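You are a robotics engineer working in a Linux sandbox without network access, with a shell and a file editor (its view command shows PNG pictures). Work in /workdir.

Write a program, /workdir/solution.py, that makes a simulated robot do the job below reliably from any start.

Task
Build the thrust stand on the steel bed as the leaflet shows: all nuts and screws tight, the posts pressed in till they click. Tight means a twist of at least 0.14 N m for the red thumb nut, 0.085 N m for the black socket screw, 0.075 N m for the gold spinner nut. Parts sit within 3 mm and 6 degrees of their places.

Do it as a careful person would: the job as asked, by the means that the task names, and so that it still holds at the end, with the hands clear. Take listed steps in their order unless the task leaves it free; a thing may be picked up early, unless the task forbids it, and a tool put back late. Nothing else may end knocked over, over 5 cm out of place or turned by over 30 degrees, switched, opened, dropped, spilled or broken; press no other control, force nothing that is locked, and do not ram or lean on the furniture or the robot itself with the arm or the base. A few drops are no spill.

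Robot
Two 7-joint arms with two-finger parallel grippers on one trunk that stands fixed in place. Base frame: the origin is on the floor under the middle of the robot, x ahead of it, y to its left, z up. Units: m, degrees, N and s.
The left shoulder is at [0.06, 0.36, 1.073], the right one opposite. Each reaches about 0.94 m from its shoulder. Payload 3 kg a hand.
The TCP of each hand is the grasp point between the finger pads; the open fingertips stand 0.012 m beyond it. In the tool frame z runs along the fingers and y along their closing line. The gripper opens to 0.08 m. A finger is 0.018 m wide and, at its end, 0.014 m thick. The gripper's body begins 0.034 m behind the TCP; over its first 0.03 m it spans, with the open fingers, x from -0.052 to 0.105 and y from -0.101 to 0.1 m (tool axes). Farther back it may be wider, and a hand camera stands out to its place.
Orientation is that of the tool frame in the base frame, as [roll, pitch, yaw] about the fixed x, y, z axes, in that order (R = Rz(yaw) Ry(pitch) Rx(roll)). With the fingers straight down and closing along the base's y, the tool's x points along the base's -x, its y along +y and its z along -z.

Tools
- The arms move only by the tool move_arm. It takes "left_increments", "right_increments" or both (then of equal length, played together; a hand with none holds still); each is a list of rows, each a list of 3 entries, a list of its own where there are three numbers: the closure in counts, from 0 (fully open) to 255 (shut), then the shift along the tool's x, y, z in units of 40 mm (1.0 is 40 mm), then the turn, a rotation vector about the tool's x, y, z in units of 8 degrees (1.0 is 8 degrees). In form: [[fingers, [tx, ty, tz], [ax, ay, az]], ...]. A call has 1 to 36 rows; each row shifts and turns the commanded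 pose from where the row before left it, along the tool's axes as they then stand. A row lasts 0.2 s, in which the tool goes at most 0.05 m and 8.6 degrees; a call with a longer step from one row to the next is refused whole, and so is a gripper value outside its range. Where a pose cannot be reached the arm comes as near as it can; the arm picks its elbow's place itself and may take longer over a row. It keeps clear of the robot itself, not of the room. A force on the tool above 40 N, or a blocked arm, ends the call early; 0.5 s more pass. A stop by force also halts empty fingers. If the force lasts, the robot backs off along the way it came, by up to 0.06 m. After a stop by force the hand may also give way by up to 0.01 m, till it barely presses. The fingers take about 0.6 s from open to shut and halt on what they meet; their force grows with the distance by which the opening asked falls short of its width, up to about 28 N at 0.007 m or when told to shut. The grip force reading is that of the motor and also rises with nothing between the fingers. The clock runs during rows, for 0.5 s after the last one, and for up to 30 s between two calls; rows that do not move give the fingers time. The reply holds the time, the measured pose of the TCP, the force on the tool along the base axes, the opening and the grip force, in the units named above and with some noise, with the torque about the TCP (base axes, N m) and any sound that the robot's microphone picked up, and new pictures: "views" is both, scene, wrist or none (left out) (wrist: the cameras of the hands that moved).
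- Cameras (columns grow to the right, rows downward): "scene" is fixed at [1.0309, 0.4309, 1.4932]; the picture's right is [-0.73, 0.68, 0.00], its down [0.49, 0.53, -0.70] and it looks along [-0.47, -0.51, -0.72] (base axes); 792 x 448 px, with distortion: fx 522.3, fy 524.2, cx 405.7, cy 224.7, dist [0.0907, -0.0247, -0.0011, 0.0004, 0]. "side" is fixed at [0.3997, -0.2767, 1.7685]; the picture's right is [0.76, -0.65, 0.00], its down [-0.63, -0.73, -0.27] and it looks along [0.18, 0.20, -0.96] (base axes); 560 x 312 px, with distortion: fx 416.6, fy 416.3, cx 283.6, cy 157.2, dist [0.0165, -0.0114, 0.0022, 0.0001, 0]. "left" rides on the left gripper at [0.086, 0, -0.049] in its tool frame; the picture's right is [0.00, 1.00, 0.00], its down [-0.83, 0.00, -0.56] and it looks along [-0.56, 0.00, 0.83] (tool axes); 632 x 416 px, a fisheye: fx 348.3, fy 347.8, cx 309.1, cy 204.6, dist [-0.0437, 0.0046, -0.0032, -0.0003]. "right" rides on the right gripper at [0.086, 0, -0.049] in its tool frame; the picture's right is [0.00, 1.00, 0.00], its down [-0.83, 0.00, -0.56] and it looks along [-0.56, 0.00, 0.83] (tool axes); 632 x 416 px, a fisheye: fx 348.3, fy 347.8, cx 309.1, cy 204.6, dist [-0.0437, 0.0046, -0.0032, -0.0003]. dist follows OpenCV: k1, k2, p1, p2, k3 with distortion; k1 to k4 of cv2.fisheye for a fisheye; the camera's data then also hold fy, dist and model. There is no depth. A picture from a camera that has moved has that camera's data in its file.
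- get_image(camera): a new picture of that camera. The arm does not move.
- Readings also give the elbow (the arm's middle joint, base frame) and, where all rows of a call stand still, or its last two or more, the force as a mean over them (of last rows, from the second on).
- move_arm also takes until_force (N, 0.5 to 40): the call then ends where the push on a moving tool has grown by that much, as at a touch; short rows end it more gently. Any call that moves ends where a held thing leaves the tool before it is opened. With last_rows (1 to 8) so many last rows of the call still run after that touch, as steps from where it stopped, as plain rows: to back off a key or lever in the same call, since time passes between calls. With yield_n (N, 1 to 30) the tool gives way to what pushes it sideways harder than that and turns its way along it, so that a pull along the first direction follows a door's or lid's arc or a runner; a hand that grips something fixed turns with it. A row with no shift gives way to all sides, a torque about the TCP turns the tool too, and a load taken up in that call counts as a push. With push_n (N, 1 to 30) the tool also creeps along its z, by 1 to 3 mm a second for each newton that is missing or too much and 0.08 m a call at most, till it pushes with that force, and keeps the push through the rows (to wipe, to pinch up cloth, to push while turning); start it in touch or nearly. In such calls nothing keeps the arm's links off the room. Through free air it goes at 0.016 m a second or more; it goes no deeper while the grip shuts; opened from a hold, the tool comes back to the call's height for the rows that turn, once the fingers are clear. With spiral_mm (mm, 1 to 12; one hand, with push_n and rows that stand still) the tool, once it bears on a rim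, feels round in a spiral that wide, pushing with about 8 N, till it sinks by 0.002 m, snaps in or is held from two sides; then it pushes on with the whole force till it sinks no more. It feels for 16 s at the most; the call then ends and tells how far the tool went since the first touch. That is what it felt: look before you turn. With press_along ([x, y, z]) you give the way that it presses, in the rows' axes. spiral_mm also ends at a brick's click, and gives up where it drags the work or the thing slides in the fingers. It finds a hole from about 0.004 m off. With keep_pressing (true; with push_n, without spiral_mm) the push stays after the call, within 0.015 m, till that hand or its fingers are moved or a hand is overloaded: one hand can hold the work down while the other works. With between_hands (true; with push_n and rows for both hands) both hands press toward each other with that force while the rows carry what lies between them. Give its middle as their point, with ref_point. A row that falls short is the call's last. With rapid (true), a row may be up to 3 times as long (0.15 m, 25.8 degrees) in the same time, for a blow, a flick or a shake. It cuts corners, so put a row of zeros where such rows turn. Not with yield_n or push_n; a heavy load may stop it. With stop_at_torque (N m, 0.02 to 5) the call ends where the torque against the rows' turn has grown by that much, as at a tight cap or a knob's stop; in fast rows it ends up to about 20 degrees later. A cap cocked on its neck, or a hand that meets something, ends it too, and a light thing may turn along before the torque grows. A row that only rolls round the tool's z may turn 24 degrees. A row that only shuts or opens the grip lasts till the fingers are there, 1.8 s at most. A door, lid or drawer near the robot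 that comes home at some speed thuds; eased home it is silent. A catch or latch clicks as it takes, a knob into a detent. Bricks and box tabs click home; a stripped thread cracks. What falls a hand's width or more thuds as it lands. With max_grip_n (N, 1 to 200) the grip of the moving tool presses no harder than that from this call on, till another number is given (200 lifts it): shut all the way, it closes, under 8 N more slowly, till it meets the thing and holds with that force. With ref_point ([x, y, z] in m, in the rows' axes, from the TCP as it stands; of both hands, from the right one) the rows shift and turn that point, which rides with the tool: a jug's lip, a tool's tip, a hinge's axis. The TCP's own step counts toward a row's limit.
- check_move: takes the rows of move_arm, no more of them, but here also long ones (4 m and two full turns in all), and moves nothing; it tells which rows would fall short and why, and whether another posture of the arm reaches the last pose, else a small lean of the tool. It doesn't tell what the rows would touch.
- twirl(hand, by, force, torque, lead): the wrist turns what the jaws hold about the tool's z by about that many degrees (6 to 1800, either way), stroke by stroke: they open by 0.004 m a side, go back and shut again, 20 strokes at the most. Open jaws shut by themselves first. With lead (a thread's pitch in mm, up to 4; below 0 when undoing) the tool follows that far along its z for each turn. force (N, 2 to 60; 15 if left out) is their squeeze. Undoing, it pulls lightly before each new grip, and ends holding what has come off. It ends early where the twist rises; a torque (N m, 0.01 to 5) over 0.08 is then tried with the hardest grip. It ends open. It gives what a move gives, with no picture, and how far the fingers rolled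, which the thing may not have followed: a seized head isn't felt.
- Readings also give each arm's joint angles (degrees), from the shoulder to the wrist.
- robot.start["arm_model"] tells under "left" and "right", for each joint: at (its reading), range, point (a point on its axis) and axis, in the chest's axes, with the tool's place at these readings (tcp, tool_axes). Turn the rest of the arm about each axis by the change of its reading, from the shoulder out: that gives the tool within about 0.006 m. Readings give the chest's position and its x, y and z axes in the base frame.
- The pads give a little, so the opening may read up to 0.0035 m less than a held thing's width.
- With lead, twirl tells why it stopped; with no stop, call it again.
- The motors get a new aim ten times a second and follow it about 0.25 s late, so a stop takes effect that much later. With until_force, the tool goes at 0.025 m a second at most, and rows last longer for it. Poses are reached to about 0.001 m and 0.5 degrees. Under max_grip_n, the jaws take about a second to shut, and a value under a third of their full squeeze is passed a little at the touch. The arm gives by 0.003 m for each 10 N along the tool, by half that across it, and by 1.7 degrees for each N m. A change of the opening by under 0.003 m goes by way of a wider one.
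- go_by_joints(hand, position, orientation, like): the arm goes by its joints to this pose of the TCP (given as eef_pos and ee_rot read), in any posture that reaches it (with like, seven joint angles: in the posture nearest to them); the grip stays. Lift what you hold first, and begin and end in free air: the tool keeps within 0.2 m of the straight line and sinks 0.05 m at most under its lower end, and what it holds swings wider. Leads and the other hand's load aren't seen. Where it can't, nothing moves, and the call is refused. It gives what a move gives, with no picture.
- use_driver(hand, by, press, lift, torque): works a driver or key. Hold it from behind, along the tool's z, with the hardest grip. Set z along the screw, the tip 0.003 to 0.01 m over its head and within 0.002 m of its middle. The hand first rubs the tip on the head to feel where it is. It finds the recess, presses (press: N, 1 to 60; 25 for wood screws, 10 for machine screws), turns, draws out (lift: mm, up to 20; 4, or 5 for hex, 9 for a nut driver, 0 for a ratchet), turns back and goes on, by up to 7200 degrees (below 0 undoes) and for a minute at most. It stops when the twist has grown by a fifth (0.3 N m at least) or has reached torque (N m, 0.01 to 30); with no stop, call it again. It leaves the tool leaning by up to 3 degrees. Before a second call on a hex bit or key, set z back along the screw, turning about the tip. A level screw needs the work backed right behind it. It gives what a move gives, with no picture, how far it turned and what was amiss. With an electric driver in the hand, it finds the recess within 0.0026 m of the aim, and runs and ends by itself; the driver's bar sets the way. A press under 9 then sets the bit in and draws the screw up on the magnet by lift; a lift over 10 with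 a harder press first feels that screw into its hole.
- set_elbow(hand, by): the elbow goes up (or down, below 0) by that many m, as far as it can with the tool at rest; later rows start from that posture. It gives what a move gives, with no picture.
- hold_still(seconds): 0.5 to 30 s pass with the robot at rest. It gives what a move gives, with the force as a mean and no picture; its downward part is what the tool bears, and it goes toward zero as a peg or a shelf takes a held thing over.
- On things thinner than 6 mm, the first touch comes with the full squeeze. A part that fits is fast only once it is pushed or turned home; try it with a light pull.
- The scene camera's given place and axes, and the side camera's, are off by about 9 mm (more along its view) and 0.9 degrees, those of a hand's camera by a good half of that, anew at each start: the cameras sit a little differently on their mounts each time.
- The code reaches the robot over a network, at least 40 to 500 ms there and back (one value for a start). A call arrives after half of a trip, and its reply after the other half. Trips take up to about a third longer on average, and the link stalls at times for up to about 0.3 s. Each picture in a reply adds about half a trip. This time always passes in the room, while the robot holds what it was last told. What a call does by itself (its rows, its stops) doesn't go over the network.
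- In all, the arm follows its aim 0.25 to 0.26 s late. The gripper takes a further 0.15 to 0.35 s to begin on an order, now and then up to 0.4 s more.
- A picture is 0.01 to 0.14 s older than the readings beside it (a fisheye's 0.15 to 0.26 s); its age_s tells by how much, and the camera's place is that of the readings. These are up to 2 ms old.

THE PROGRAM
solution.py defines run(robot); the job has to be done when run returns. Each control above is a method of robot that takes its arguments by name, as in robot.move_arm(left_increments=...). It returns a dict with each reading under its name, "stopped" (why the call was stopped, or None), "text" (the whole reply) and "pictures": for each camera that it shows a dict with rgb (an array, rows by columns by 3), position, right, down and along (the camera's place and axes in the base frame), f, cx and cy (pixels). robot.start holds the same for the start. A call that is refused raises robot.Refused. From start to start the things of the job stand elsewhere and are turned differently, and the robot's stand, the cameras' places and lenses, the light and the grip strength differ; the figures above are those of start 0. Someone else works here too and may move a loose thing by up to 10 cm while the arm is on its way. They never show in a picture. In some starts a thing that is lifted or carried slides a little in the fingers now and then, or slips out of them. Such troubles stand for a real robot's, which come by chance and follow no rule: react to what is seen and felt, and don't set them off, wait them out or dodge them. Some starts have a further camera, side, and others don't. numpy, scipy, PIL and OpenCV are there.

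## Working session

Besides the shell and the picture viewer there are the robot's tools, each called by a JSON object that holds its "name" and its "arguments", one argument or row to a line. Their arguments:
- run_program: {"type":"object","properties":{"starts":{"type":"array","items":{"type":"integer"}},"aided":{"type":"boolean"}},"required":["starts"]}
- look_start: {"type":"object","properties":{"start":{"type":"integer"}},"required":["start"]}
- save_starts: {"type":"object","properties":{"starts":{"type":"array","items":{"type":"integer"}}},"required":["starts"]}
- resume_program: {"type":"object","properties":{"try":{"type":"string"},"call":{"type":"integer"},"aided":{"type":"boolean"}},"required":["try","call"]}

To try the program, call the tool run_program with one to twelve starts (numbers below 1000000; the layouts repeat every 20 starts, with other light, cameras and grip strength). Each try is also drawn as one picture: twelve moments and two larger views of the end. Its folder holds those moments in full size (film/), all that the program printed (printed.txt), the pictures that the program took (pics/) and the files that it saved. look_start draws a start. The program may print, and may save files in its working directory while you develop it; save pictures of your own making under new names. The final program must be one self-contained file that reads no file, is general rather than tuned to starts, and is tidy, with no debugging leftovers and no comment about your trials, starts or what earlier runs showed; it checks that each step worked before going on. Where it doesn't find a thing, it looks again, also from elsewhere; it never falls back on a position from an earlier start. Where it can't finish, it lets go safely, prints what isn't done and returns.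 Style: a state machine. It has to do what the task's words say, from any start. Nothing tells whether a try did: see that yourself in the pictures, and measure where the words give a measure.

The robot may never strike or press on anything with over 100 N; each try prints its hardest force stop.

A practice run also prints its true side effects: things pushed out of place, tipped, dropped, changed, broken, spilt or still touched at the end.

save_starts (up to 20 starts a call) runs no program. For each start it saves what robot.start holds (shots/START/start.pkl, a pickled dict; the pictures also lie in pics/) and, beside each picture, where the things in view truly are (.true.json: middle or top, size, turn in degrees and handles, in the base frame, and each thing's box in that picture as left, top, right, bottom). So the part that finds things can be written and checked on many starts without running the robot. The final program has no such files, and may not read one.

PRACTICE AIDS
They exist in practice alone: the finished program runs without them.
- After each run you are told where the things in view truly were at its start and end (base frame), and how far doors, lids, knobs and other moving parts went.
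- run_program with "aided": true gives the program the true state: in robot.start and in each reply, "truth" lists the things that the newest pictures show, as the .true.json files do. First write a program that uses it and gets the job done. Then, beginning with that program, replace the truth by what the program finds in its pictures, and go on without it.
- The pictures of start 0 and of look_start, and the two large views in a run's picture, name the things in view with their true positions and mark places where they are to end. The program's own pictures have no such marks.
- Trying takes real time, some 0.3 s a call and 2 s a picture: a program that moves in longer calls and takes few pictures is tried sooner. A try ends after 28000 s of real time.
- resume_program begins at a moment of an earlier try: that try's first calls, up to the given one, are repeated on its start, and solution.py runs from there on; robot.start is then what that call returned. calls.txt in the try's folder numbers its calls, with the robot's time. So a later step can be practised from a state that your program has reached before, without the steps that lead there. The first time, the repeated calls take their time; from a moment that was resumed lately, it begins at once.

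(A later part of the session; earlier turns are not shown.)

```bash
cd /workdir/dev; cat p7_job.py
```

```text
# --------------------------------------------------------------------------
# The job, as the leaflet shows it
# --------------------------------------------------------------------------

@dataclass(eq=False)
class Step:
    """One part and its place. Lengths are in millimetres."""
    part: str
    base: str
    place: tuple          # in the frame of the base
    entry: float          # height over the place at which the part meets its guide
    loose: float = 0.0    # height at which it is let go, before it is fastened
    lean: float = 0.0     # degrees by which it is set leaning
    lead: float = 0.0     # pitch of a nut that the fingers turn
    torque: float = 0.0   # twist that tightens it, with a margin
    push: float = 0.0     # force that presses it home

    @property
    def perches(self):
        """Whether the part would fall off if it were let go before its first turns."""
        return self.entry - self.loose < 2

    @property
    def thread(self):
        """Degrees by which a nut turns from loose to tight."""
        return 360 * self.loose / self.lead


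DRIVER_HOME = Step("driver", "driver stand", (0, 0, 4), 40)
DRIVER_ASIDE = Step("driver", "driver stand", (-92, 0, 3), 11, lean=4)
LEAFLET_STEPS = (
    Step("spacer", "bed", (np.mean(STUDS), 0, 0), 46),
    Step("load cell", "bed", (0, 0, 12), 34),
    *(Step("thumb nut", "bed", (x, 0, 34), 12, loose=6.5, lead=1.0, torque=0.2) for x in STUDS),
    Step("motor", "load cell", (0, 0, 14), 8),
    *(Step("screw", "load cell", (x, 0, 16), 12, loose=5, torque=0.13) for x in sorted(SCREW_HOLES)),
    DRIVER_HOME,
    Step("propeller", "load cell", (0, 0, 48), 14),
    Step("spinner nut", "load cell", (0, 0, 57), 5.5, loose=4.5, lead=0.8, torque=0.12),
    *(Step("post", "bed", (x, y, -8), 8, loose=1.7, push=20) for x, y in GUARD_SPOTS),
    Step("guard ring", "bed", (0, 0, 55.5), 12, loose=4.5),
)
PROPELLER_STEP = next(step for step in LEAFLET_STEPS if step.part == "propeller")
*POST_STEPS, RING_STEP = GUARD_STEPS = LEAFLET_STEPS[-4:]
SCREW_STEPS = [step for step in LEAFLET_STEPS if step.part == "screw"]
LOOSE_PARTS = ("guard ring", "load cell", "motor", "spacer", "propeller", "thumb nut", "spinner nut", "screw")
SUPPORTS = {"bed": 10, "propeller stand": 13, "load cell": 44}  # heights on which a part may lie
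SPARE_HOLE_LEAN = 11

FIRST_LOOKS = ((0.5, -0.25), (0.5, 0.0), (0.6, -0.2), (0.5, -0.4))
PARKING = {"left": pointing_down((0.30, 0.62, 1.15)), "right": pointing_down((0.48, -0.34, 1.12))}
SURVEY_LOOKS = ((-0.1, -0.22, -25), (-0.1, 0.0, -25), (-0.1, 0.24, -25),
                (0.1, 0.24, -10), (0.1, 0.0, -10), (0.1, -0.22, -10))
CALIBRATION_LOOKS = ((0.2, -90, 0), (0.15, -90, -25), (0.2, 0, 15), (0.2, 0, -30),
                     (0.15, 90, -25), (0.2, 90, 0), (0.18, 170, -15))
MOUNT_DOUBT = spread(5, 5, 7, 0.6, 0.6, 0.6)
MOST_SETBACKS = 12


def hover_height(kind, pose, tool):
    """How far over a tool pose the fingers are well clear of the thing between them."""
    return max(70 * MM, apply(pose, kind.shape.corners)[:, 2].max() - tool[2, 3] + 40 * MM)


def hover_pose(thing, grasp):
    tool = thing.pose @ inverse(grasp.approach)
    return raised(tool, hover_height(thing.kind, thing.pose, tool))


class State(enum.Enum):
    PREPARE = enum.auto()
    SURVEY = enum.auto()
    NEXT_STEP = enum.auto()
    LOCATE = enum.auto()
    GRIP = enum.auto()
    STAGE = enum.auto()
    SHOVE = enum.auto()
    DRIVE = enum.auto()
    CARRY = enum.auto()
    SET_IN = enum.auto()
    CHECK = enum.auto()
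    TWIRL = enum.auto()
    PRESS = enum.auto()
    RECOVER = enum.auto()
    INSPECT = enum.auto()
    ALIGN = enum.auto()
    GIVE_UP = enum.auto()
    DONE = enum.auto()


class Builder:
    """The state machine. Each state is the method of its name and returns the next state."""

    def __init__(self, robot):
        self.right, self.left = Hand(robot, "right"), Hand(robot, "left")
        self.hand = self.right
        self.bench = Bench()
        self.first_view = None
        self.surveyed = False
        self.step = self.thing = self.goal = None
        self.agenda = list(LEAFLET_STEPS)
        self.seated = {}       # step -> the thing that sits at its place
        self.fastened = set()
        self.done = set()
        self.turned = 0.0      # degrees by which the present nut has been turned on
        self.setbacks = 0

    def run(self):
        state = State.PREPARE
        while state is not State.DONE:
            try:
                state = getattr(self, state.name.lower())()
            except Trouble as trouble:
                print(f"Setback: {trouble}.")
                if isinstance(trouble, Dropped):
                    self.lose(self.hand.load, self.hand.pose @ self.hand.hold)
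                    self.hand.load = None
                self.setbacks += 1
                state = State.RECOVER
            except Exception as fault:
                print(f"Fault: {fault!r}.")
                self.setbacks += 4
                state = State.DONE if state is State.GIVE_UP else State.RECOVER
            if self.setbacks > MOST_SETBACKS and state is not State.DONE:
                state = State.GIVE_UP

    # ---- Looking -----------------------------------------------------------

    def look_at(self, target, reach, yaw=0.0, tilt=0.0, earlier=()):
        """A list with one view of the point, or with none if the hand can't get there."""
        tool = plan_view(self.bench, self.right, np.array(target), reach, yaw, tilt, earlier)
        if tool is None:
            return []
        self.right.ask_opening(FULL_OPENING)
        travel(self.bench, self.right, tool)
        return [self.right.look()]

    def look_from_sides(self, target, reach):
        """Views of a point from the hand's own side and from one across it."""
        own = wrap(yaw_of(self.right.aim) - 180)
        views = self.look_at(target, reach, own, -10)
        return views + self.look_at(target, reach, own - math.copysign(90, own - 30), 0, views)

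    def look_round(self, yaw=0.0):
        middle = self.bench.named("bed")[0].centre
        return [view for x, y, tilt in SURVEY_LOOKS
                for view in self.look_at((middle[0] + x, middle[1] + y, self.bench.height), 0.3, yaw, tilt)]

    def find_loose_parts(self, views):
        """Gives a pose to each loose part that has none yet and shows in the views."""
        bench = self.bench
        for name in LOOSE_PARTS:
            missing = [thing for thing in bench.named(name) if thing.pose is None]
            support = SUPPORTS["propeller stand"] * MM * (name == "propeller")
            fits = bench.detect(KINDS[name], views, bench.area(), support, count=6 * len(missing)) if missing else []
            for thing in missing:
                score, pose = best_of([fit for fit in fits if bench.overlap(thing.kind.shape, fit[1]) < 2 * MM])
                thing.pose = pose if score > SURE_MERIT else None

    def calibrate(self, views, reaches, marks_only=False):
        """Fits the camera's mount and the bed together; what else is known moves with the bed."""
        bed = self.bench.named("bed")[0]
        pose = refine(BED, bed.pose, views, bed.pose, spread(10, 10, 5, yaw=2), self.bench.blockers(bed),
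                      reaches, marks_only, MOUNT_DOUBT)
        correction = pose @ inverse(bed.pose)
        for thing in self.bench.known():
            thing.pose = correction @ thing.pose
        self.bench.height = pose[2, 3] - 10 * MM

    def track(self, views):
        """Keeps the places of the bed and the holders under the hand up to date."""
        hand = self.hand
        held = [(hand.load.kind.shape, hand.pose @ hand.hold)] if hand.load else []
        for base in self.bench.known():
            below = np.hypot(*(base.centre - hand.pose[:3, 3])[:2]) < base.kind.shape.radius
            if views and below and base.kind.name in ("bed", "rack", "driver stand"):
                self.bench.track(base, views, held)

    def measure(self, thing):
        """Takes the place of a part on which others are to sit."""
        views = self.look_from_sides(apply(thing.pose, (0, 0, 0.02)), 0.15)
        self.track(views)
        shape, blockers = thing.kind.shape, self.bench.blockers(thing)
        level = flat(*thing.pose[:2, 3], self.bench.height + 22 * MM, yaw_of(thing.pose))
        score, pose = settle_on(thing.kind, level, views, blockers, 3) if views else (0, None)
        if score < LEAST_MERIT:
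            raise Trouble(f"the {thing.kind.name} can't be seen in its place")
        thing.pose = refine(shape, pose, views, pose, spread(0.5, 0.5, yaw=0.3), blockers, (1.5, 1, 1), True)

    def holders(self, kind):
        """Poses in which a thing of a kind would stand in a holder or sit on its guide."""
        poses = []
        if kind.name == "post":
            poses += [rack.pose @ shift(x * MM, 0, 6 * MM) for rack in self.bench.named("rack") for x in RACK_HOLES]
        if kind.name == "driver":
            poses += [seat for yaw in (0, -20, 20) for seat in self.seats(DRIVER_HOME, yaw)] + self.seats(DRIVER_ASIDE)
        elif self.step and self.step.part == kind.name:
            poses += [raised(self.place(self.step), height * MM) for height in np.arange(0, self.step.entry + 5, 5)]
        taken = [thing.pose for thing in self.bench.known() if thing.kind is kind]
        return [pose for pose in poses if all(distance(pose, other) > 8 * MM for other in taken)]

    def fit_in_holder(self, kind, pose, views, skip=None):
        lean = min(8.0, 0.4 / kind.shape.radius)
        yaw = lean * (kind.period > 0)
        return fit_within(kind.shape, pose, views, self.bench.blockers(skip), kind.shape.centre * (1, 1, 0),
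                          spread(0, 0, 3, lean / 2, lean / 2, yaw), spread(0.6, 0.6, 2, lean / 2, lean / 2, yaw))

    def candidates(self, kind, views, area, guesses=(), thorough=True):
        """(merit, pose) pairs for the ways in which a thing may lie in an area, best first: in
        a holder, flat on something or, failing that in a thorough search, propped against something."""
        if not views:
            return []
        bench, shape = self.bench, kind.shape
        fits = [self.fit_in_holder(kind, pose, nearest_views(apply(pose, shape.centre), views) or views)
                for pose in self.holders(kind) if common_area(area, area_round(apply(pose, shape.centre), 5 * MM))]
        supports = [(0.0, common_area(area, bench.area()))]
        for name, height in SUPPORTS.items():
            for below in bench.named(name):
                if below.pose is not None and (name != "load cell" or below in self.seated.values()):
                    corners = apply(below.pose, below.kind.shape.corners)
                    reach = zip(corners.min(0) - shape.radius / 2, corners.max(0) + shape.radius / 2)
                    supports.append((height * MM, common_area(area, reach)))
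        for falls, count in ((kind.rests, 6), (kind.propped_rests, 1))[:1 + thorough]:
            found = [fit for (height, part), fall in itertools.product(supports, falls) if part
                     for fit in bench.detect(kind, views, part, height, fall, count)]
            likeliest = [pose for _, pose in sorted(found, key=lambda fit: -fit[0])[:4]]
            fits += found + [bench.fit_propped(kind, pose, views) for pose in likeliest + list(guesses)]
            if fits:
                middle = best_of(fits)[1] @ shift(*shape.centre)
                fits += [bench.fit_propped(kind, middle @ turn(axis, 180) @ shift(*-shape.centre), views)
                         for axis in "xyz"]
            if best_of(fits)[0] > SURE_MERIT:
                break
        return sorted(fits, key=lambda fit: -fit[0])

    def check_neighbours(self, views, area):
        """Looks for the loose parts in an area that a falling one has knocked from their places."""
        bench = self.bench
        if PROPELLER_STEP in self.seated:
            self.propeller_swing(views)
        for thing in bench.known():
            if thing.kind.name in LOOSE_PARTS and thing not in self.seated.values():
                blockers, around = bench.blockers(thing), area_round(thing.centre, 60 * MM)
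                if (common_area(area, area_round(thing.centre, MM))
                        and share_in_sight(thing.kind.shape, thing.pose, views, blockers) > 0.5
                        and settle_on(thing.kind, thing.pose, views, blockers, 3)[0] < LEAST_MERIT):
                    self.lose(thing)
                    score, pose = best_of(self.candidates(thing.kind, views, around, thorough=False))
                    thing.pose = pose if score > SURE_MERIT else None

    def propeller_swing(self, views):
        """By how many degrees the propeller has swung out of line on its shaft; the views bring that up to date."""
        propeller, place = self.seated[PROPELLER_STEP], self.place(PROPELLER_STEP)
        score, pose = best_of([self.fit_in_holder(propeller.kind, place @ turn("z", yaw), views, propeller)
                               for yaw in range(0, 180, 10) if views])
        if score > LEAST_MERIT:
            propeller.pose = pose
        return wrap(yaw_of(inverse(place) @ propeller.pose), 180)

    def examine(self, thing, pose):
        """Looks at a spot where the thing may be from three sides; gives its pose there, or None.
        The views differ in reach too, as a shiny part may hardly show from close by."""
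        middle, views = apply(pose, thing.kind.shape.centre), []
        thing.pose = pose
        try:
            for yaw, reach in ((-95, 0.13), (25, 0.21), (145, 0.17)):
                views += self.look_at(middle, reach + 0.6 * thing.kind.shape.radius,
                                      yaw + 25 * (int(self.setbacks) % 3), 0 if views else -10, views)
        finally:
            thing.pose = None
        score, pose = best_of(self.candidates(thing.kind, views, area_round(middle, 20 * MM), [pose]))
        return pose if score > FAIR_MERIT - 0.01 * self.setbacks else None

    def likely_poses(self, thing):
        """Where a lost thing may be: where it was left, near there, or anywhere on the bench."""
        bench, shape = self.bench, thing.kind.shape

        def likeliest(views, area, thorough):
            middles = []
            for score, pose in self.candidates(thing.kind, views, area, thorough=thorough):
                middle = apply(pose, shape.centre)
                if score > LEAST_MERIT / 2 and len(middles) < 3:
                    if all(np.linalg.norm(middle - other) > 20 * MM for other in middles):
                        middles.append(middle)
                        yield pose

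        if thing.last_pose is not None:
            if apply(thing.last_pose, shape.corners)[:, 2].min() < bench.height + 15 * MM:
                yield thing.last_pose
            spot = (*apply(thing.last_pose, shape.centre)[:2], bench.height + 20 * MM)
            views, area = self.look_from_sides(spot, 0.27), area_round(spot, 0.13)
< truncated lines 294-578 >
...in self.done]
        if not waiting:
            return State.INSPECT
        step = waiting[0]
        if step is not self.step:
            if step.part == "motor":
                self.measure(self.bench.named(step.base)[0])
            if not self.seated.keys() & POST_STEPS:
                self.right.clicks = self.left.clicks = 0
            self.step, self.setbacks, self.bench.snags = step, 0, []
        if step in self.seated:
            self.thing = self.seated[step]
            return State.CHECK
        spare = [thing for thing in self.bench.named(step.part) if thing not in self.seated.values()]
        if self.thing not in spare:
            self.thing = min(spare, key=lambda thing: thing.pose is None)
        return State.LOCATE if self.thing.pose is None else State.GRIP

    def locate(self):
        """Searches for the present part: where it was last, then all over the bench."""
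        thing, bench = self.thing, self.bench
        bench.unseen_height = thing.kind.shape.height + 5 * MM
        try:
            found = (self.examine(thing, guess) for guess in self.likely_poses(thing))
            pose = next((pose for pose in found if pose is not None), None)
        finally:
            bench.unseen_height = 0.0
        if pose is None:
            self.setbacks += 2
            raise Trouble(f"the {thing.kind.name} can't be found")
        thing.pose = pose
        return self.after_seating(pose) if self.is_in(pose) else State.NEXT_STEP

    def grip(self):
        """Looks at the part once more from just above, and picks it up."""
        hand, thing = self.hand, self.thing
        for looks in itertools.count():
            grasp = plan_grasp(self.bench, hand, thing, self.goals(), self.step.perches)
            if grasp is None:
                return State.STAGE
            hover = hover_pose(thing, grasp)
            stays = distance(hand.aim, hover) < 8 * MM and angle_between(hand.aim, hover) < 30
            hand.ask_opening(grasp.opening)
            travel(self.bench, hand, hover)
            if looks > (0 if stays else 2):
                break
            self.look_again_at(thing)
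        self.pick_up(grasp)
        self.look_at_load()
        return State.DRIVE if self.step is DRIVER_HOME else State.CARRY

    def stage(self):
        """Moves a part that can't go straight to its place to a free spot, and turns it toward upright."""
        thing = self.thing
        for hand in (self.right, self.left):
            grasp = plan_grasp(self.bench, hand, thing, set_downs(self.bench, (self.right, hand), thing))
            if grasp is not None:
                break
            if self.driver_is_in_the_way():
                self.plan_driver_detour()
                return State.NEXT_STEP
        else:
            return State.SHOVE
        self.setbacks += 1
        if hand is self.left:
            self.park(self.right)
        self.hand = hand
        hand.ask_opening(grasp.opening)
        travel(self.bench, hand, hover_pose(thing, grasp))
        self.pick_up(grasp)
        if hand is self.right:
            self.look_at_load()
        self.put_aside()
        return State.RECOVER

    def shove(self):
        """Pushes a part that no hand can grip where it lies into the open."""
        hand, thing = self.hand, self.thing
        stroke = plan_shove(self.bench, hand, thing)
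        self.setbacks += 1.5
        if stroke is None:
            self.lose(thing)
            raise Trouble(f"no hand can get at the {self.step.part}")
        start, end = stroke
        height = hover_height(thing.kind, thing.pose, start)
        hand.ask_opening(0)
        travel(self.bench, hand, raised(start, height))
        self.lose(thing)
        if not self.come_down_to(start):
            raise self.snag(start, f"the fingers met something behind the {self.step.part}")
        hand.ease_to(end, 6)
        gone = (hand.pose - start)[:3, 3] * (1, 1, 0)
        thing.last_pose = shift(*gone) @ thing.last_pose
        self.bench.snags.append(start)
        hand.follow([shift(*(-3 * MM * unit(gone))) @ hand.aim])
        hand.rise(height)
        return State.RECOVER

    def drive(self):
        """Tightens the next loose screw with the driver that the hand holds."""
        hand = self.hand
        step = next((step for step in SCREW_STEPS if step not in self.fastened), None)
        if step not in self.seated or lean_of(hand.hold) < 170:
            return State.CARRY

        def head():
            return apply(self.place(step), (0, 0, SCREW.height))

        def over_head(yaw):
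            return pointing_down(head() + (step.loose + 4.5) * MM * UP, yaw) @ shift(*-hand.hold[:3, 3])

        yaws = range(0, 360, 15)
        index = easiest(self.bench, hand, [over_head(yaw) for yaw in yaws], hand.opening)
        if index is None:
            raise Trouble("the driver can't be brought over the screw")
        travel(self.bench, hand, raised(over_head(yaws[index]), 30 * MM))
        self.look_at_load()
        if lean_of(hand.hold) < 177.5:
            self.setbacks += 1
            return State.CARRY
        start, tip = over_head(yaws[index]), hand.hold[:3, 3]
        if not self.come_down_to(start):
            raise Trouble("the driver's tip met something over the screw")
        hand.home_in(start, tip)
        turned, stopped = self.turn_screw(step, tip)
        if not stopped:
            hand.lower(20 * MM)
        depth = head()[2] - apply(hand.pose, tip)[2]
        hand.rise(40 * MM)
        if stopped and depth > 1.5 * MM:
            self.seated[step].pose = self.place(step)
            self.fastened.add(step)
            return State.DRIVE
        if depth > 4 * MM and not self.is_threaded(step):
            self.lose(self.seated[step])
            self.done.discard(step)
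            raise Trouble("the screw is no longer in its hole")
        if turned < 90:
            raise Trouble("the driver has not turned the screw")
        self.setbacks += 0.4
        return State.DRIVE

    def carry(self):
        """Takes the part to above its place and sees how it sits in the fingers."""
        for _ in range(3):
            goal = self.carry_over(self.goals(), (self.step.entry - self.step.loose + 35) * MM)
            if goal is None:
                break
            self.take_turn(min(self.open_steps(), key=lambda step: distance(self.place(step), goal)))
            self.goal = inverse(self.place(self.step)) @ goal
            if self.look_at_load() < 4 * MM:
                if self.holds_end_on() or not self.step.perches:
                    return State.SET_IN
                break
        self.put_aside()
        raise Trouble(f"the {self.step.part} has to be gripped anew")

    def set_in(self):
        """Lowers the part on to its guide, feels it in and lets go."""
        hand, step, centre = self.hand, self.step, self.thing.kind.shape.centre
        goal, guided = self.place(step) @ self.goal, (step.entry - step.loose) * MM
        tool = goal @ inverse(hand.hold)
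        start = raised(tool, guided + 3 * MM)

        def height():
            return (apply(hand.pose @ hand.hold, centre) - apply(goal, centre))[2]

        foot, over = apply(hand.hold, centre * (1, 1, 0)), raised(tool, hand.aim[2, 3] - tool[2, 3])
        hand.follow([over])
        hand.home_in(over, foot)
        if hand.lower(hand.pose[2, 3] - start[2, 3]) and height() > guided + 5 * MM:
            raise self.snag(tool, f"the {step.part} touched something too early")
        hand.home_in(start, foot)
        self.feel_in(height, guided)
        if height() > 2.5 * MM:
            self.look_at_load()
            if height() > max(2.5 * MM, 0.4 * guided):
                if self.setbacks % 4 == 3 and step.part != "driver":
                    hand.rise(guided + 10 * MM)
                    self.put_aside()
                raise self.snag(tool, f"the {step.part} did not go in")
        self.thing.pose, self.seated[step], self.turned = goal, self.thing, 0.0
        if step.perches:
            hand.load = None
            self.turn_nut()
        hand.let_go(hand.grasp.opening)
        hand.rise(60 * MM)
        return State.CHECK

    def check(self):
        """Sees that the part sits at its place. A screw hardly shows on the
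        black mount; it has been felt to go in, and the driver will feel it again."""
        step, thing = self.step, self.thing
        radius = thing.kind.shape.radius
        over_it = np.hypot(*(self.hand.pose[:2, 3] - thing.centre[:2])) < radius + 10 * MM
        for from_here in (True, False) if over_it else (False,):
            views = [self.hand.look()] if from_here else self.look_from_sides(thing.centre, 0.13 + radius)
            self.track(views)
            if step in SCREW_STEPS:
                return self.after_seating(thing.pose)
            seats = self.seats(step, yaw_of(inverse(self.place(step)) @ thing.pose))
            score, pose = best_of([self.fit_in_holder(thing.kind, seat, views, thing) for seat in seats if views])
            if score > FAIR_MERIT and self.is_in(pose):
                return self.after_seating(pose)
        if self.is_threaded(step):
            self.setbacks += 1
            return self.after_seating(thing.pose)
        self.lose(thing)
        raise Trouble(f"the {step.part} is not seen at its place")

    def twirl(self):
        """Grips the nut anew and turns it on; one that has bound too high up is first backed off."""
        hand, step, nut = self.hand, self.step, self.thing
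        place = self.place(step)
        spot = (*place[:2, 3], max(nut.pose[2, 3], place[2, 3]) + 15.5 * MM)
        opening = nut.kind.grips[0][0] + 12 * MM
        tools = [pointing_down(spot, yaw) for yaw in range(0, 360, 15)]
        index = easiest(self.bench, hand, tools, opening, skip=nut)
        if index is None:
            raise Trouble(f"the fingers can't get round the {step.part}")
        hand.ask_opening(opening)
        travel(self.bench, hand, raised(tools[index], 50 * MM))
        if not self.come_down_to(tools[index]):
            raise Trouble(f"the fingers met something on their way to the {step.part}")
        if step in self.fastened:
            self.fastened.remove(step)
            self.turned += hand.twirl(-300, step.lead, 2 * step.torque)
            self.setbacks += 2
        self.turn_nut()
        hand.set_opening(opening)
        hand.rise(50 * MM)
        return State.CHECK

    def press(self):
        """Presses on one post after the other with the shut fingers, through the
        ring if that is on, till all have clicked and the present part is down."""
        hand, thing = self.hand, self.thing
        is_down = self.sits(self.step, thing.pose, 2.5)
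        top = POST.height + 4 * MM * (RING_STEP in self.seated)
        hand.ask_opening(0)
        for step in (step for step in reversed(POST_STEPS) if step in self.seated):
            spot = apply(self.place(step), (0, 0, top)) + FINGERTIP_BEYOND * UP
            tools = [pointing_down(spot + 6 * MM * UP, yaw) for yaw in range(0, 360, 30)]
            index = easiest(self.bench, hand, raised(np.array(tools), 12 * MM * (not is_down)), 0)
            if index is None:
                raise Trouble("the fingers can't get at a post")
            travel(self.bench, hand, raised(tools[index], 25 * MM))
            self.come_down_to(raised(tools[index], -3 * MM))
            hand.push_down(min(28, 15 + 2 * self.setbacks), ARM_SPLAY)
            hand.rise(30 * MM)
            if is_down and self.posts_are_fast():
                break
        self.setbacks += 1
        self.look_at(thing.centre, 0.13 + thing.kind.shape.radius, wrap(yaw_of(hand.aim) - 180))
        return State.CHECK

    def recover(self):
        """Gets the hands clear and takes the job up again."""
        hand = self.hand
        if hand.pose[2, 3] < self.bench.height + 0.2:
            hand.rise(50 * MM)
        if hand is self.left:
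            if hand.load:
                self.put_aside()
            self.park(hand)
            self.hand = self.right
        if not self.surveyed:
            return State.PREPARE
        if self.hand.load:
            return State.DRIVE if self.step is DRIVER_HOME else State.CARRY
        return State.NEXT_STEP

    def inspect(self):
        """Takes a last look at the finished stand and clears the hand away."""
        views = self.look_from_sides(self.place(RING_STEP)[:3, 3], 0.22)
        self.track(views)
        if abs(self.propeller_swing(views)) > 3 and self.setbacks < MOST_SETBACKS - 2:
            return State.ALIGN
        ring = self.seated[RING_STEP]
        if views:
            _, ring.pose = self.fit_in_holder(ring.kind, ring.pose, views, ring)
        faults = [f"the {step.part} is not quite at its place" for step in (PROPELLER_STEP, RING_STEP)
                  if not self.sits(step, self.seated[step].pose, 3)]
        if not self.posts_are_fast():
            faults.append("a post was not heard to click")
        self.park(self.right)
        print("Not done: " + "; ".join(faults) + "." if faults else "The thrust stand is built.")
        return State.DONE

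    def align(self):
        """Swings the propeller back into line, with a blade between the fingers."""
        hand, propeller, opening = self.hand, self.seated[PROPELLER_STEP], 26 * MM
        hub, swing = shift(*propeller.pose[:3, 3]), self.propeller_swing([])
        tools = [propeller.pose @ turn("z", side) @ pointing_down((36 * MM, -MM, 10 * MM), yaw)
                 for side in (0, 180) for yaw in (0, 180)]
        arcs = np.array([[hub @ turn("z", angle) @ inverse(hub) @ tool for angle in np.linspace(0, -swing, 12)]
                         for tool in tools])
        costs = strains(self.bench, hand, arcs.reshape(-1, 4, 4), opening, propeller).reshape(len(arcs), -1).max(1)
        self.setbacks += 3
        if not np.isfinite(costs.min()):
            raise Trouble("the fingers can't get at the propeller")
        arc = arcs[costs.argmin()]
        hand.ask_opening(opening)
        travel(self.bench, hand, raised(arc[0], 60 * MM))
        if not self.come_down_to(arc[0]):
            raise Trouble("the fingers met something on their way to the propeller")
        hand.set_opening(16 * MM)
        hand.follow(arc[1:])
        hand.set_opening(opening)
        hand.rise(60 * MM)
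        return State.INSPECT

    def give_up(self):
        """Lets go safely and tells what is not done."""
        for action in (self.put_aside,) * bool(self.hand.load) + (lambda: self.park(self.hand),):
            try:
                action()
            except Trouble as trouble:
                print(f"Setback: {trouble}.")
        undone = [step.part for step in LEAFLET_STEPS
                  if step not in self.done or (step in SCREW_STEPS and step not in self.fastened)]
        print("Not done: " + ", ".join(undone) + ".")
        return State.DONE


def run(robot):
    Builder(robot).run()
```

```bash
cd /workdir/dev; sed -n 290,585p p7_job.py
```

```text
            if apply(thing.last_pose, shape.corners)[:, 2].min() < bench.height + 15 * MM:
                yield thing.last_pose
            spot = (*apply(thing.last_pose, shape.centre)[:2], bench.height + 20 * MM)
            views, area = self.look_from_sides(spot, 0.27), area_round(spot, 0.13)
            self.check_neighbours(views, area)
            yield from likeliest(views, area, True)
        yield from likeliest(self.look_round(yaw=(0, 45, -45)[int(self.setbacks) % 3]), bench.area(), False)

    def look_again_at(self, thing):
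        """Brings the pose of a thing under the hand up to date, unless other things hide it."""
        views, shape = [self.hand.look()], thing.kind.shape
        self.track(views)
        blockers = self.bench.blockers(thing)
        if share_in_sight(shape, thing.pose, views, blockers) < 0.3:
            return
        if shape.height > 50 * MM and lean_of(thing.pose) < 20:
            score, pose = self.fit_in_holder(thing.kind, thing.pose, views, thing)
        else:
            score, pose = settle_on(thing.kind, thing.pose, views, blockers, 4)
        if score < (LEAST_MERIT if self.setbacks else SURE_MERIT):
            self.lose(thing)
            raise Trouble(f"the {thing.kind.name} is no longer where it was")
        thing.pose = pose

    def look_at_load(self):
        """Brings the pose of the held thing up to date; tells how far it has shifted, as far as is known."""
        hand, shape = self.hand, self.hand.load.kind.shape
        view = hand.look()
        score, pose = fit_in_fingers(shape, hand.pose @ hand.hold, view, hand.grasp.contact)
        before = hand.hold
        if score > LEAST_MERIT:
            hand.hold = inverse(hand.pose) @ pose
        self.track([view])
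        if score < LEAST_MERIT / 2:
            return np.inf
        return np.linalg.norm(apply(hand.hold, shape.corners) - apply(before, shape.corners), axis=1).max()

    # ---- Places ------------------------------------------------------------

    def place(self, step):
        return self.bench.named(step.base)[0].pose @ shift(*(np.array(step.place) * MM))

    def seats(self, step, yaw=0.0):
        """The ways in which a part that has been set in may have come to rest."""
        place = self.place(step) @ turn("z", yaw)
        if step.lead:
            return [raised(place, height * MM) for height in np.arange(0, step.entry + 1, 5)]
        if step.lean:
            return [place] + [place @ turn("z", side) @ turn("y", SPARE_HOLE_LEAN) @ turn("z", -side)
                              for side in range(0, 360, 30)]
        return [raised(place, step.loose / 3 * MM)]

    def open_steps(self):
        """The present step, and those that may take its turn as they need a part of the same kind."""
        step = self.step
        return [step] + [other for other in self.agenda if other.part == step.part != "driver"
                         and other is not step and other not in self.seated]

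    def goals(self):
        """The poses in which the present part may be set in, however it is held, and their costs."""
        period = self.thing.kind.period
        yaws = np.arange(0, 360, period if period > 60 else 7.5)
        options = list(itertools.product(enumerate(self.open_steps()), yaws))
        poses = np.array([raised(self.place(step), step.loose * MM) @ turn("x", step.lean) @ turn("z", yaw)
                          for (_, step), yaw in options])
        costs = np.array([6.0 * rank + 10 * (step.part == "driver" and yaw != 0) for (rank, step), yaw in options])
        return lambda holds: (poses, costs)

    def take_turn(self, step):
        """Makes a step the present one, ahead of that which was."""
        first, second = self.agenda.index(self.step), self.agenda.index(step)
        self.agenda[first], self.agenda[second] = step, self.step
        self.step = step

    def sits(self, step, pose, height_mm):
        """Whether a pose is at the step's place, or no more than so high over it."""
        relative, kind = inverse(self.place(step)) @ pose, KINDS[step.part]
        turned = abs(wrap(yaw_of(relative), kind.period)) if kind.period > 60 else 0.0
        heights = apply(relative, kind.shape.corners)[:, 2] - kind.shape.corners[:, 2]
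        return (np.hypot(*relative[:2, 3]) < 2.5 * MM and turned < 5 and lean_of(relative) < 10 + 2 * step.lean
                and -5 * MM < heights.mean() < height_mm * MM and heights.max() < (height_mm + 2) * MM)

    def is_in(self, pose):
        """Whether the present part is far enough in to be fastened, or to stay."""
        step = self.step
        return self.sits(step, pose, step.entry + 1.5 if step.lead or step in GUARD_STEPS else step.loose + 2.5)

    def posts_are_fast(self):
        """Whether as many clicks hold as there are posts in the bed."""
        return self.right.clicks + self.left.clicks >= sum(step in self.seated for step in POST_STEPS)

    def is_threaded(self, step):
        """Whether a nut or screw was last known to be some way along its thread."""
        return step.torque and self.sits(step, self.seated[step].pose, step.loose - 1.5)

    def driver_is_in_the_way(self):
        driver = self.bench.named("driver")[0]
        return (self.thing is not driver and driver.pose is not None and self.sits(DRIVER_HOME, driver.pose, 5)
                and distance(driver.pose, self.thing.pose) < 0.14)

    def plan_driver_detour(self):
        """Has the driver wait in a spare hole of its stand till the present step is done."""
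        self.agenda.insert(self.agenda.index(self.step), replace(DRIVER_ASIDE))
        if DRIVER_HOME in self.done:
            self.done.remove(DRIVER_HOME)
            self.agenda.remove(DRIVER_HOME)
            self.agenda.insert(self.agenda.index(self.step) + 1, DRIVER_HOME)

    # ---- Handling ----------------------------------------------------------

    def lose(self, thing, last_pose=None):
        thing.pose, thing.last_pose = None, thing.pose if last_pose is None else last_pose
        self.seated = {step: other for step, other in self.seated.items() if other is not thing}

    def snag(self, tool, what):
        """A trouble that makes later plans shun this pose of the tool."""
        self.bench.snags.append(tool)
        return Trouble(what)

    def park(self, hand):
        travel(self.bench, hand, PARKING[hand.side])

    def come_down_to(self, tool):
        """Brings the open fingers down round something, from above it."""
        hand = self.hand
        touched = hand.lower(hand.aim[2, 3] - tool[2, 3] - 25 * MM)
        if not touched:
            hand.home_in(raised(tool, 25 * MM))
            touched = hand.lower(hand.pose[2, 3] - tool[2, 3])
        return not touched or hand.pose[2, 3] - tool[2, 3] < 1.5 * MM

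    def pick_up(self, grasp):
        """Grips the present part from above and lifts it."""
        hand, thing = self.hand, self.thing
        tool = thing.pose @ inverse(grasp.approach)
        self.lose(thing)
        if not self.come_down_to(tool):
            raise self.snag(tool, f"the fingers met something on their way to the {thing.kind.name}")
        hand.set_opening(0)
        if not -4.5 * MM < hand.opening - grasp.width < 3 * MM or hand.opening < 2 * MM:
            hand.set_opening(grasp.opening)
            raise self.snag(tool, f"the fingers did not get the {thing.kind.name}")
        x, _, z = apply(inverse(hand.pose) @ tool, grasp.contact) - grasp.contact
        hand.load, hand.grasp, hand.hold = thing, grasp, shift(x, 0, z) @ grasp.hold
        if not hand.ease_to(raised(hand.aim, 45 * MM), 14):
            hand.let_go(grasp.opening)
            raise self.snag(tool, f"the {thing.kind.name} does not come free")

    def carry_over(self, goals, height):
        """Takes the load to above the best of its goals, and tells which that is."""
        hand = self.hand
        poses, costs = goals(hand.hold[None])
        poses, costs = poses.reshape(-1, 4, 4), costs.ravel()
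        tools = poses @ inverse(hand.hold)
        index = easiest(self.bench, hand, tools, (hand.grasp.width, hand.grasp.opening), costs)
        if index is None:
            index = easiest(self.bench, hand, raised(tools, 4 * MM), hand.opening + 4 * MM, costs)
        if index is not None:
            travel(self.bench, hand, raised(tools[index], height))
            return poses[index]
        return None

    def put_aside(self):
        """Sets the load down on a free spot of the mat."""
        hand, thing = self.hand, self.hand.load
        goal = self.carry_over(set_downs(self.bench, (self.right, hand), thing), 50 * MM)
        hand.lower(52 * MM if goal is not None else hand.pose[2, 3] - self.bench.height, stride=3 * MM)
        self.lose(thing, hand.pose @ hand.hold)
        hand.let_go(hand.grasp.opening)
        hand.rise(hover_height(thing.kind, thing.last_pose, hand.pose))

    def holds_end_on(self):
        """Whether the load's axis lies along the tool's, as it must to be turned."""
        return lean_of(self.hand.hold) > 177 and np.hypot(*self.hand.hold[:2, 3]) < 3 * MM

    def turn_nut(self):
        """Turns the nut between the fingers on, for as long as one call lasts.
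        Fingers that slip round it are asked for less of a margin."""
        hand, step = self.hand, self.step
        slipping = self.turned > 1.4 * step.thread
        self.turned += hand.twirl(1800, step.lead, step.torque * (0.82 if slipping else 1))
        if "rose to the torque" in hand.stop:
            self.fastened.add(step)
        elif slipping or hand.stop:
            self.setbacks += 1.5

    def turn_screw(self, step, tip):
        """Drives the screw under the tip; tells by how much, and whether the twist has stopped it."""
        hand, turned = self.hand, 0.0
        for _ in range(12):
            turned += hand.work_driver(3600, step.torque)
            if hand.stop or np.hypot(*apply(inverse(self.place(step)) @ hand.pose, tip)[:2]) > 3.5 * MM:
                break
            self.seated[step].pose = raised(self.place(step), step.loose / 2 * MM)
            upright = pointing_down(apply(hand.pose, tip), yaw_of(hand.pose) - 180) @ shift(*-tip)
            hand.follow([upright])
            hand.home_in(upright, tip)
        return turned, "twist" in hand.stop

    def feel_in(self, height, guided):
        """Takes the load down its guide; height() tells how far it has yet to go."""
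        hand, step = self.hand, self.step
        hand.lower(height() + 2 * MM, stride=2 * MM)
        if height() > max(guided - 2.5 * MM, 2 * MM):
            hand.push_down(step.push or 7, spiral_mm=min(6, 3 + self.setbacks))
        elif step.push:
            hand.push_down(step.push, ARM_SPLAY)
        before = guided - 0.5 * MM
        while 1.5 * MM < height() < before - 2 * MM:
            before = height()
            hand.push_down(step.push or 6)

    def after_seating(self, pose):
        """Notes that the present part sits at its place, and tells what it needs next."""
        step, thing = self.step, self.thing
        thing.pose, self.seated[step] = pose, thing
        if step.lead:
            slack = 4.5 if self.turned > 0.6 * step.thread else 2
            if not (step in self.fastened and self.sits(step, pose, slack)):
                return State.TWIRL
        if step in GUARD_STEPS and self.setbacks < MOST_SETBACKS - 2:
            if not (self.posts_are_fast() and self.sits(step, pose, 2.5)):
                return State.PRESS
        if step.part == "driver":
            self.seated.pop(step)
            if step is DRIVER_HOME and not self.fastened.issuperset(SCREW_STEPS):
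                return State.NEXT_STEP
        self.done.add(step)
        return State.NEXT_STEP

    # ---- The states --------------------------------------------------------

    def prepare(self):
        """Clears the left arm away and finds the bed."""
        self.bench = Bench()
        self.park(self.left)
        for x, y in FIRST_LOOKS:
            self.right.ask_opening(FULL_OPENING)
            travel(self.bench, self.right, pointing_down((x, y, 1.15), 0, -15) @ shift(*-CAMERA_ON_TOOL))
            self.first_view = self.right.look()
            views = [self.first_view]
            score, pose = best_of(self.bench.detect(KINDS["bed"], views, area_round((0.62, -0.2), 0.4, 0.55)))
            if pose is not None:
                score, _ = fit_within(BED, pose, views, (), BED.centre, spread(4, 4, 16), spread(5, 5, 8, 1, 1, 1))
            if score > SURE_MERIT:
                self.bench.add("bed", pose)
                self.bench.find_mat(views)
                return State.SURVEY
        raise Trouble("the steel bed is not in sight")

    def survey(self):
        """Finds everything on the bench, and how the hand's camera sits."""
        bench = self.bench
        bench.unseen_height = KINDS["driver"].shape.height + 15 * MM
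        views = [self.first_view] + self.look_round()
        self.calibrate(views, (12, 10, 8, 6, 4, 3, 2, 1.5, 1))
        bench.find_mat(views)
        for name in ("leaflet", "driver stand", "rack"):
            score, pose = best_of(bench.detect(KINDS[name], views, bench.mat, count=8))
            if score < LEAST_MERIT:
                raise Trouble(f"the {name} is not in sight")
            bench.add(name, pose)
        bench.add("driver", bench.named("driver stand")[0].pose @ shift(z=4 * MM))
        for pose in self.holders(KINDS["post"]):
            bench.add("post", pose)
        bench.unseen_height = MOTOR.height
        bed = bench.named("bed")[0]
        close = [view for look in CALIBRATION_LOOKS for view in self.look_at(bed.pose[:3, 3], *look)]
        self.calibrate(views + close, (24, 20, 16, 12, 10, 8, 6, 4, 3, 2, 1.5, 1))
        self.calibrate(views + close, (2, 1.5, 1, 1), marks_only=True)
        if len(close) < 3 or merit(BED, bed.pose, close, bench.blockers(bed)) < SURE_MERIT:
            raise Trouble("the views of the bed do not agree")
        bench.find_mat(views)
        for step in LEAFLET_STEPS:
            if step.part in LOOSE_PARTS:
                bench.add(step.part)
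        self.find_loose_parts(views)
        for yaw in (60, -60):
            if len(bench.known()) < len(bench.things):
                self.find_loose_parts(self.look_round(yaw))
        for propeller in (thing for thing in bench.named("propeller") if thing.pose is not None):
            score, pose = best_of(bench.detect(KINDS["propeller stand"], views, area_round(propeller.centre, 0.04)))
            bench.add("propeller stand", pose if score > LEAST_MERIT / 2 else None)
        bench.unseen_height = 0.0
        self.surveyed = True
        return State.NEXT_STEP

    def next_step(self):
        waiting = [step for step in self.agenda if step not in self.done]
        if not waiting:
            return State.INSPECT
        step = waiting[0]
        if step is not self.step:
            if step.part == "motor":
                self.measure(self.bench.named(step.base)[0])
            if not self.seated.keys() & POST_STEPS:
```

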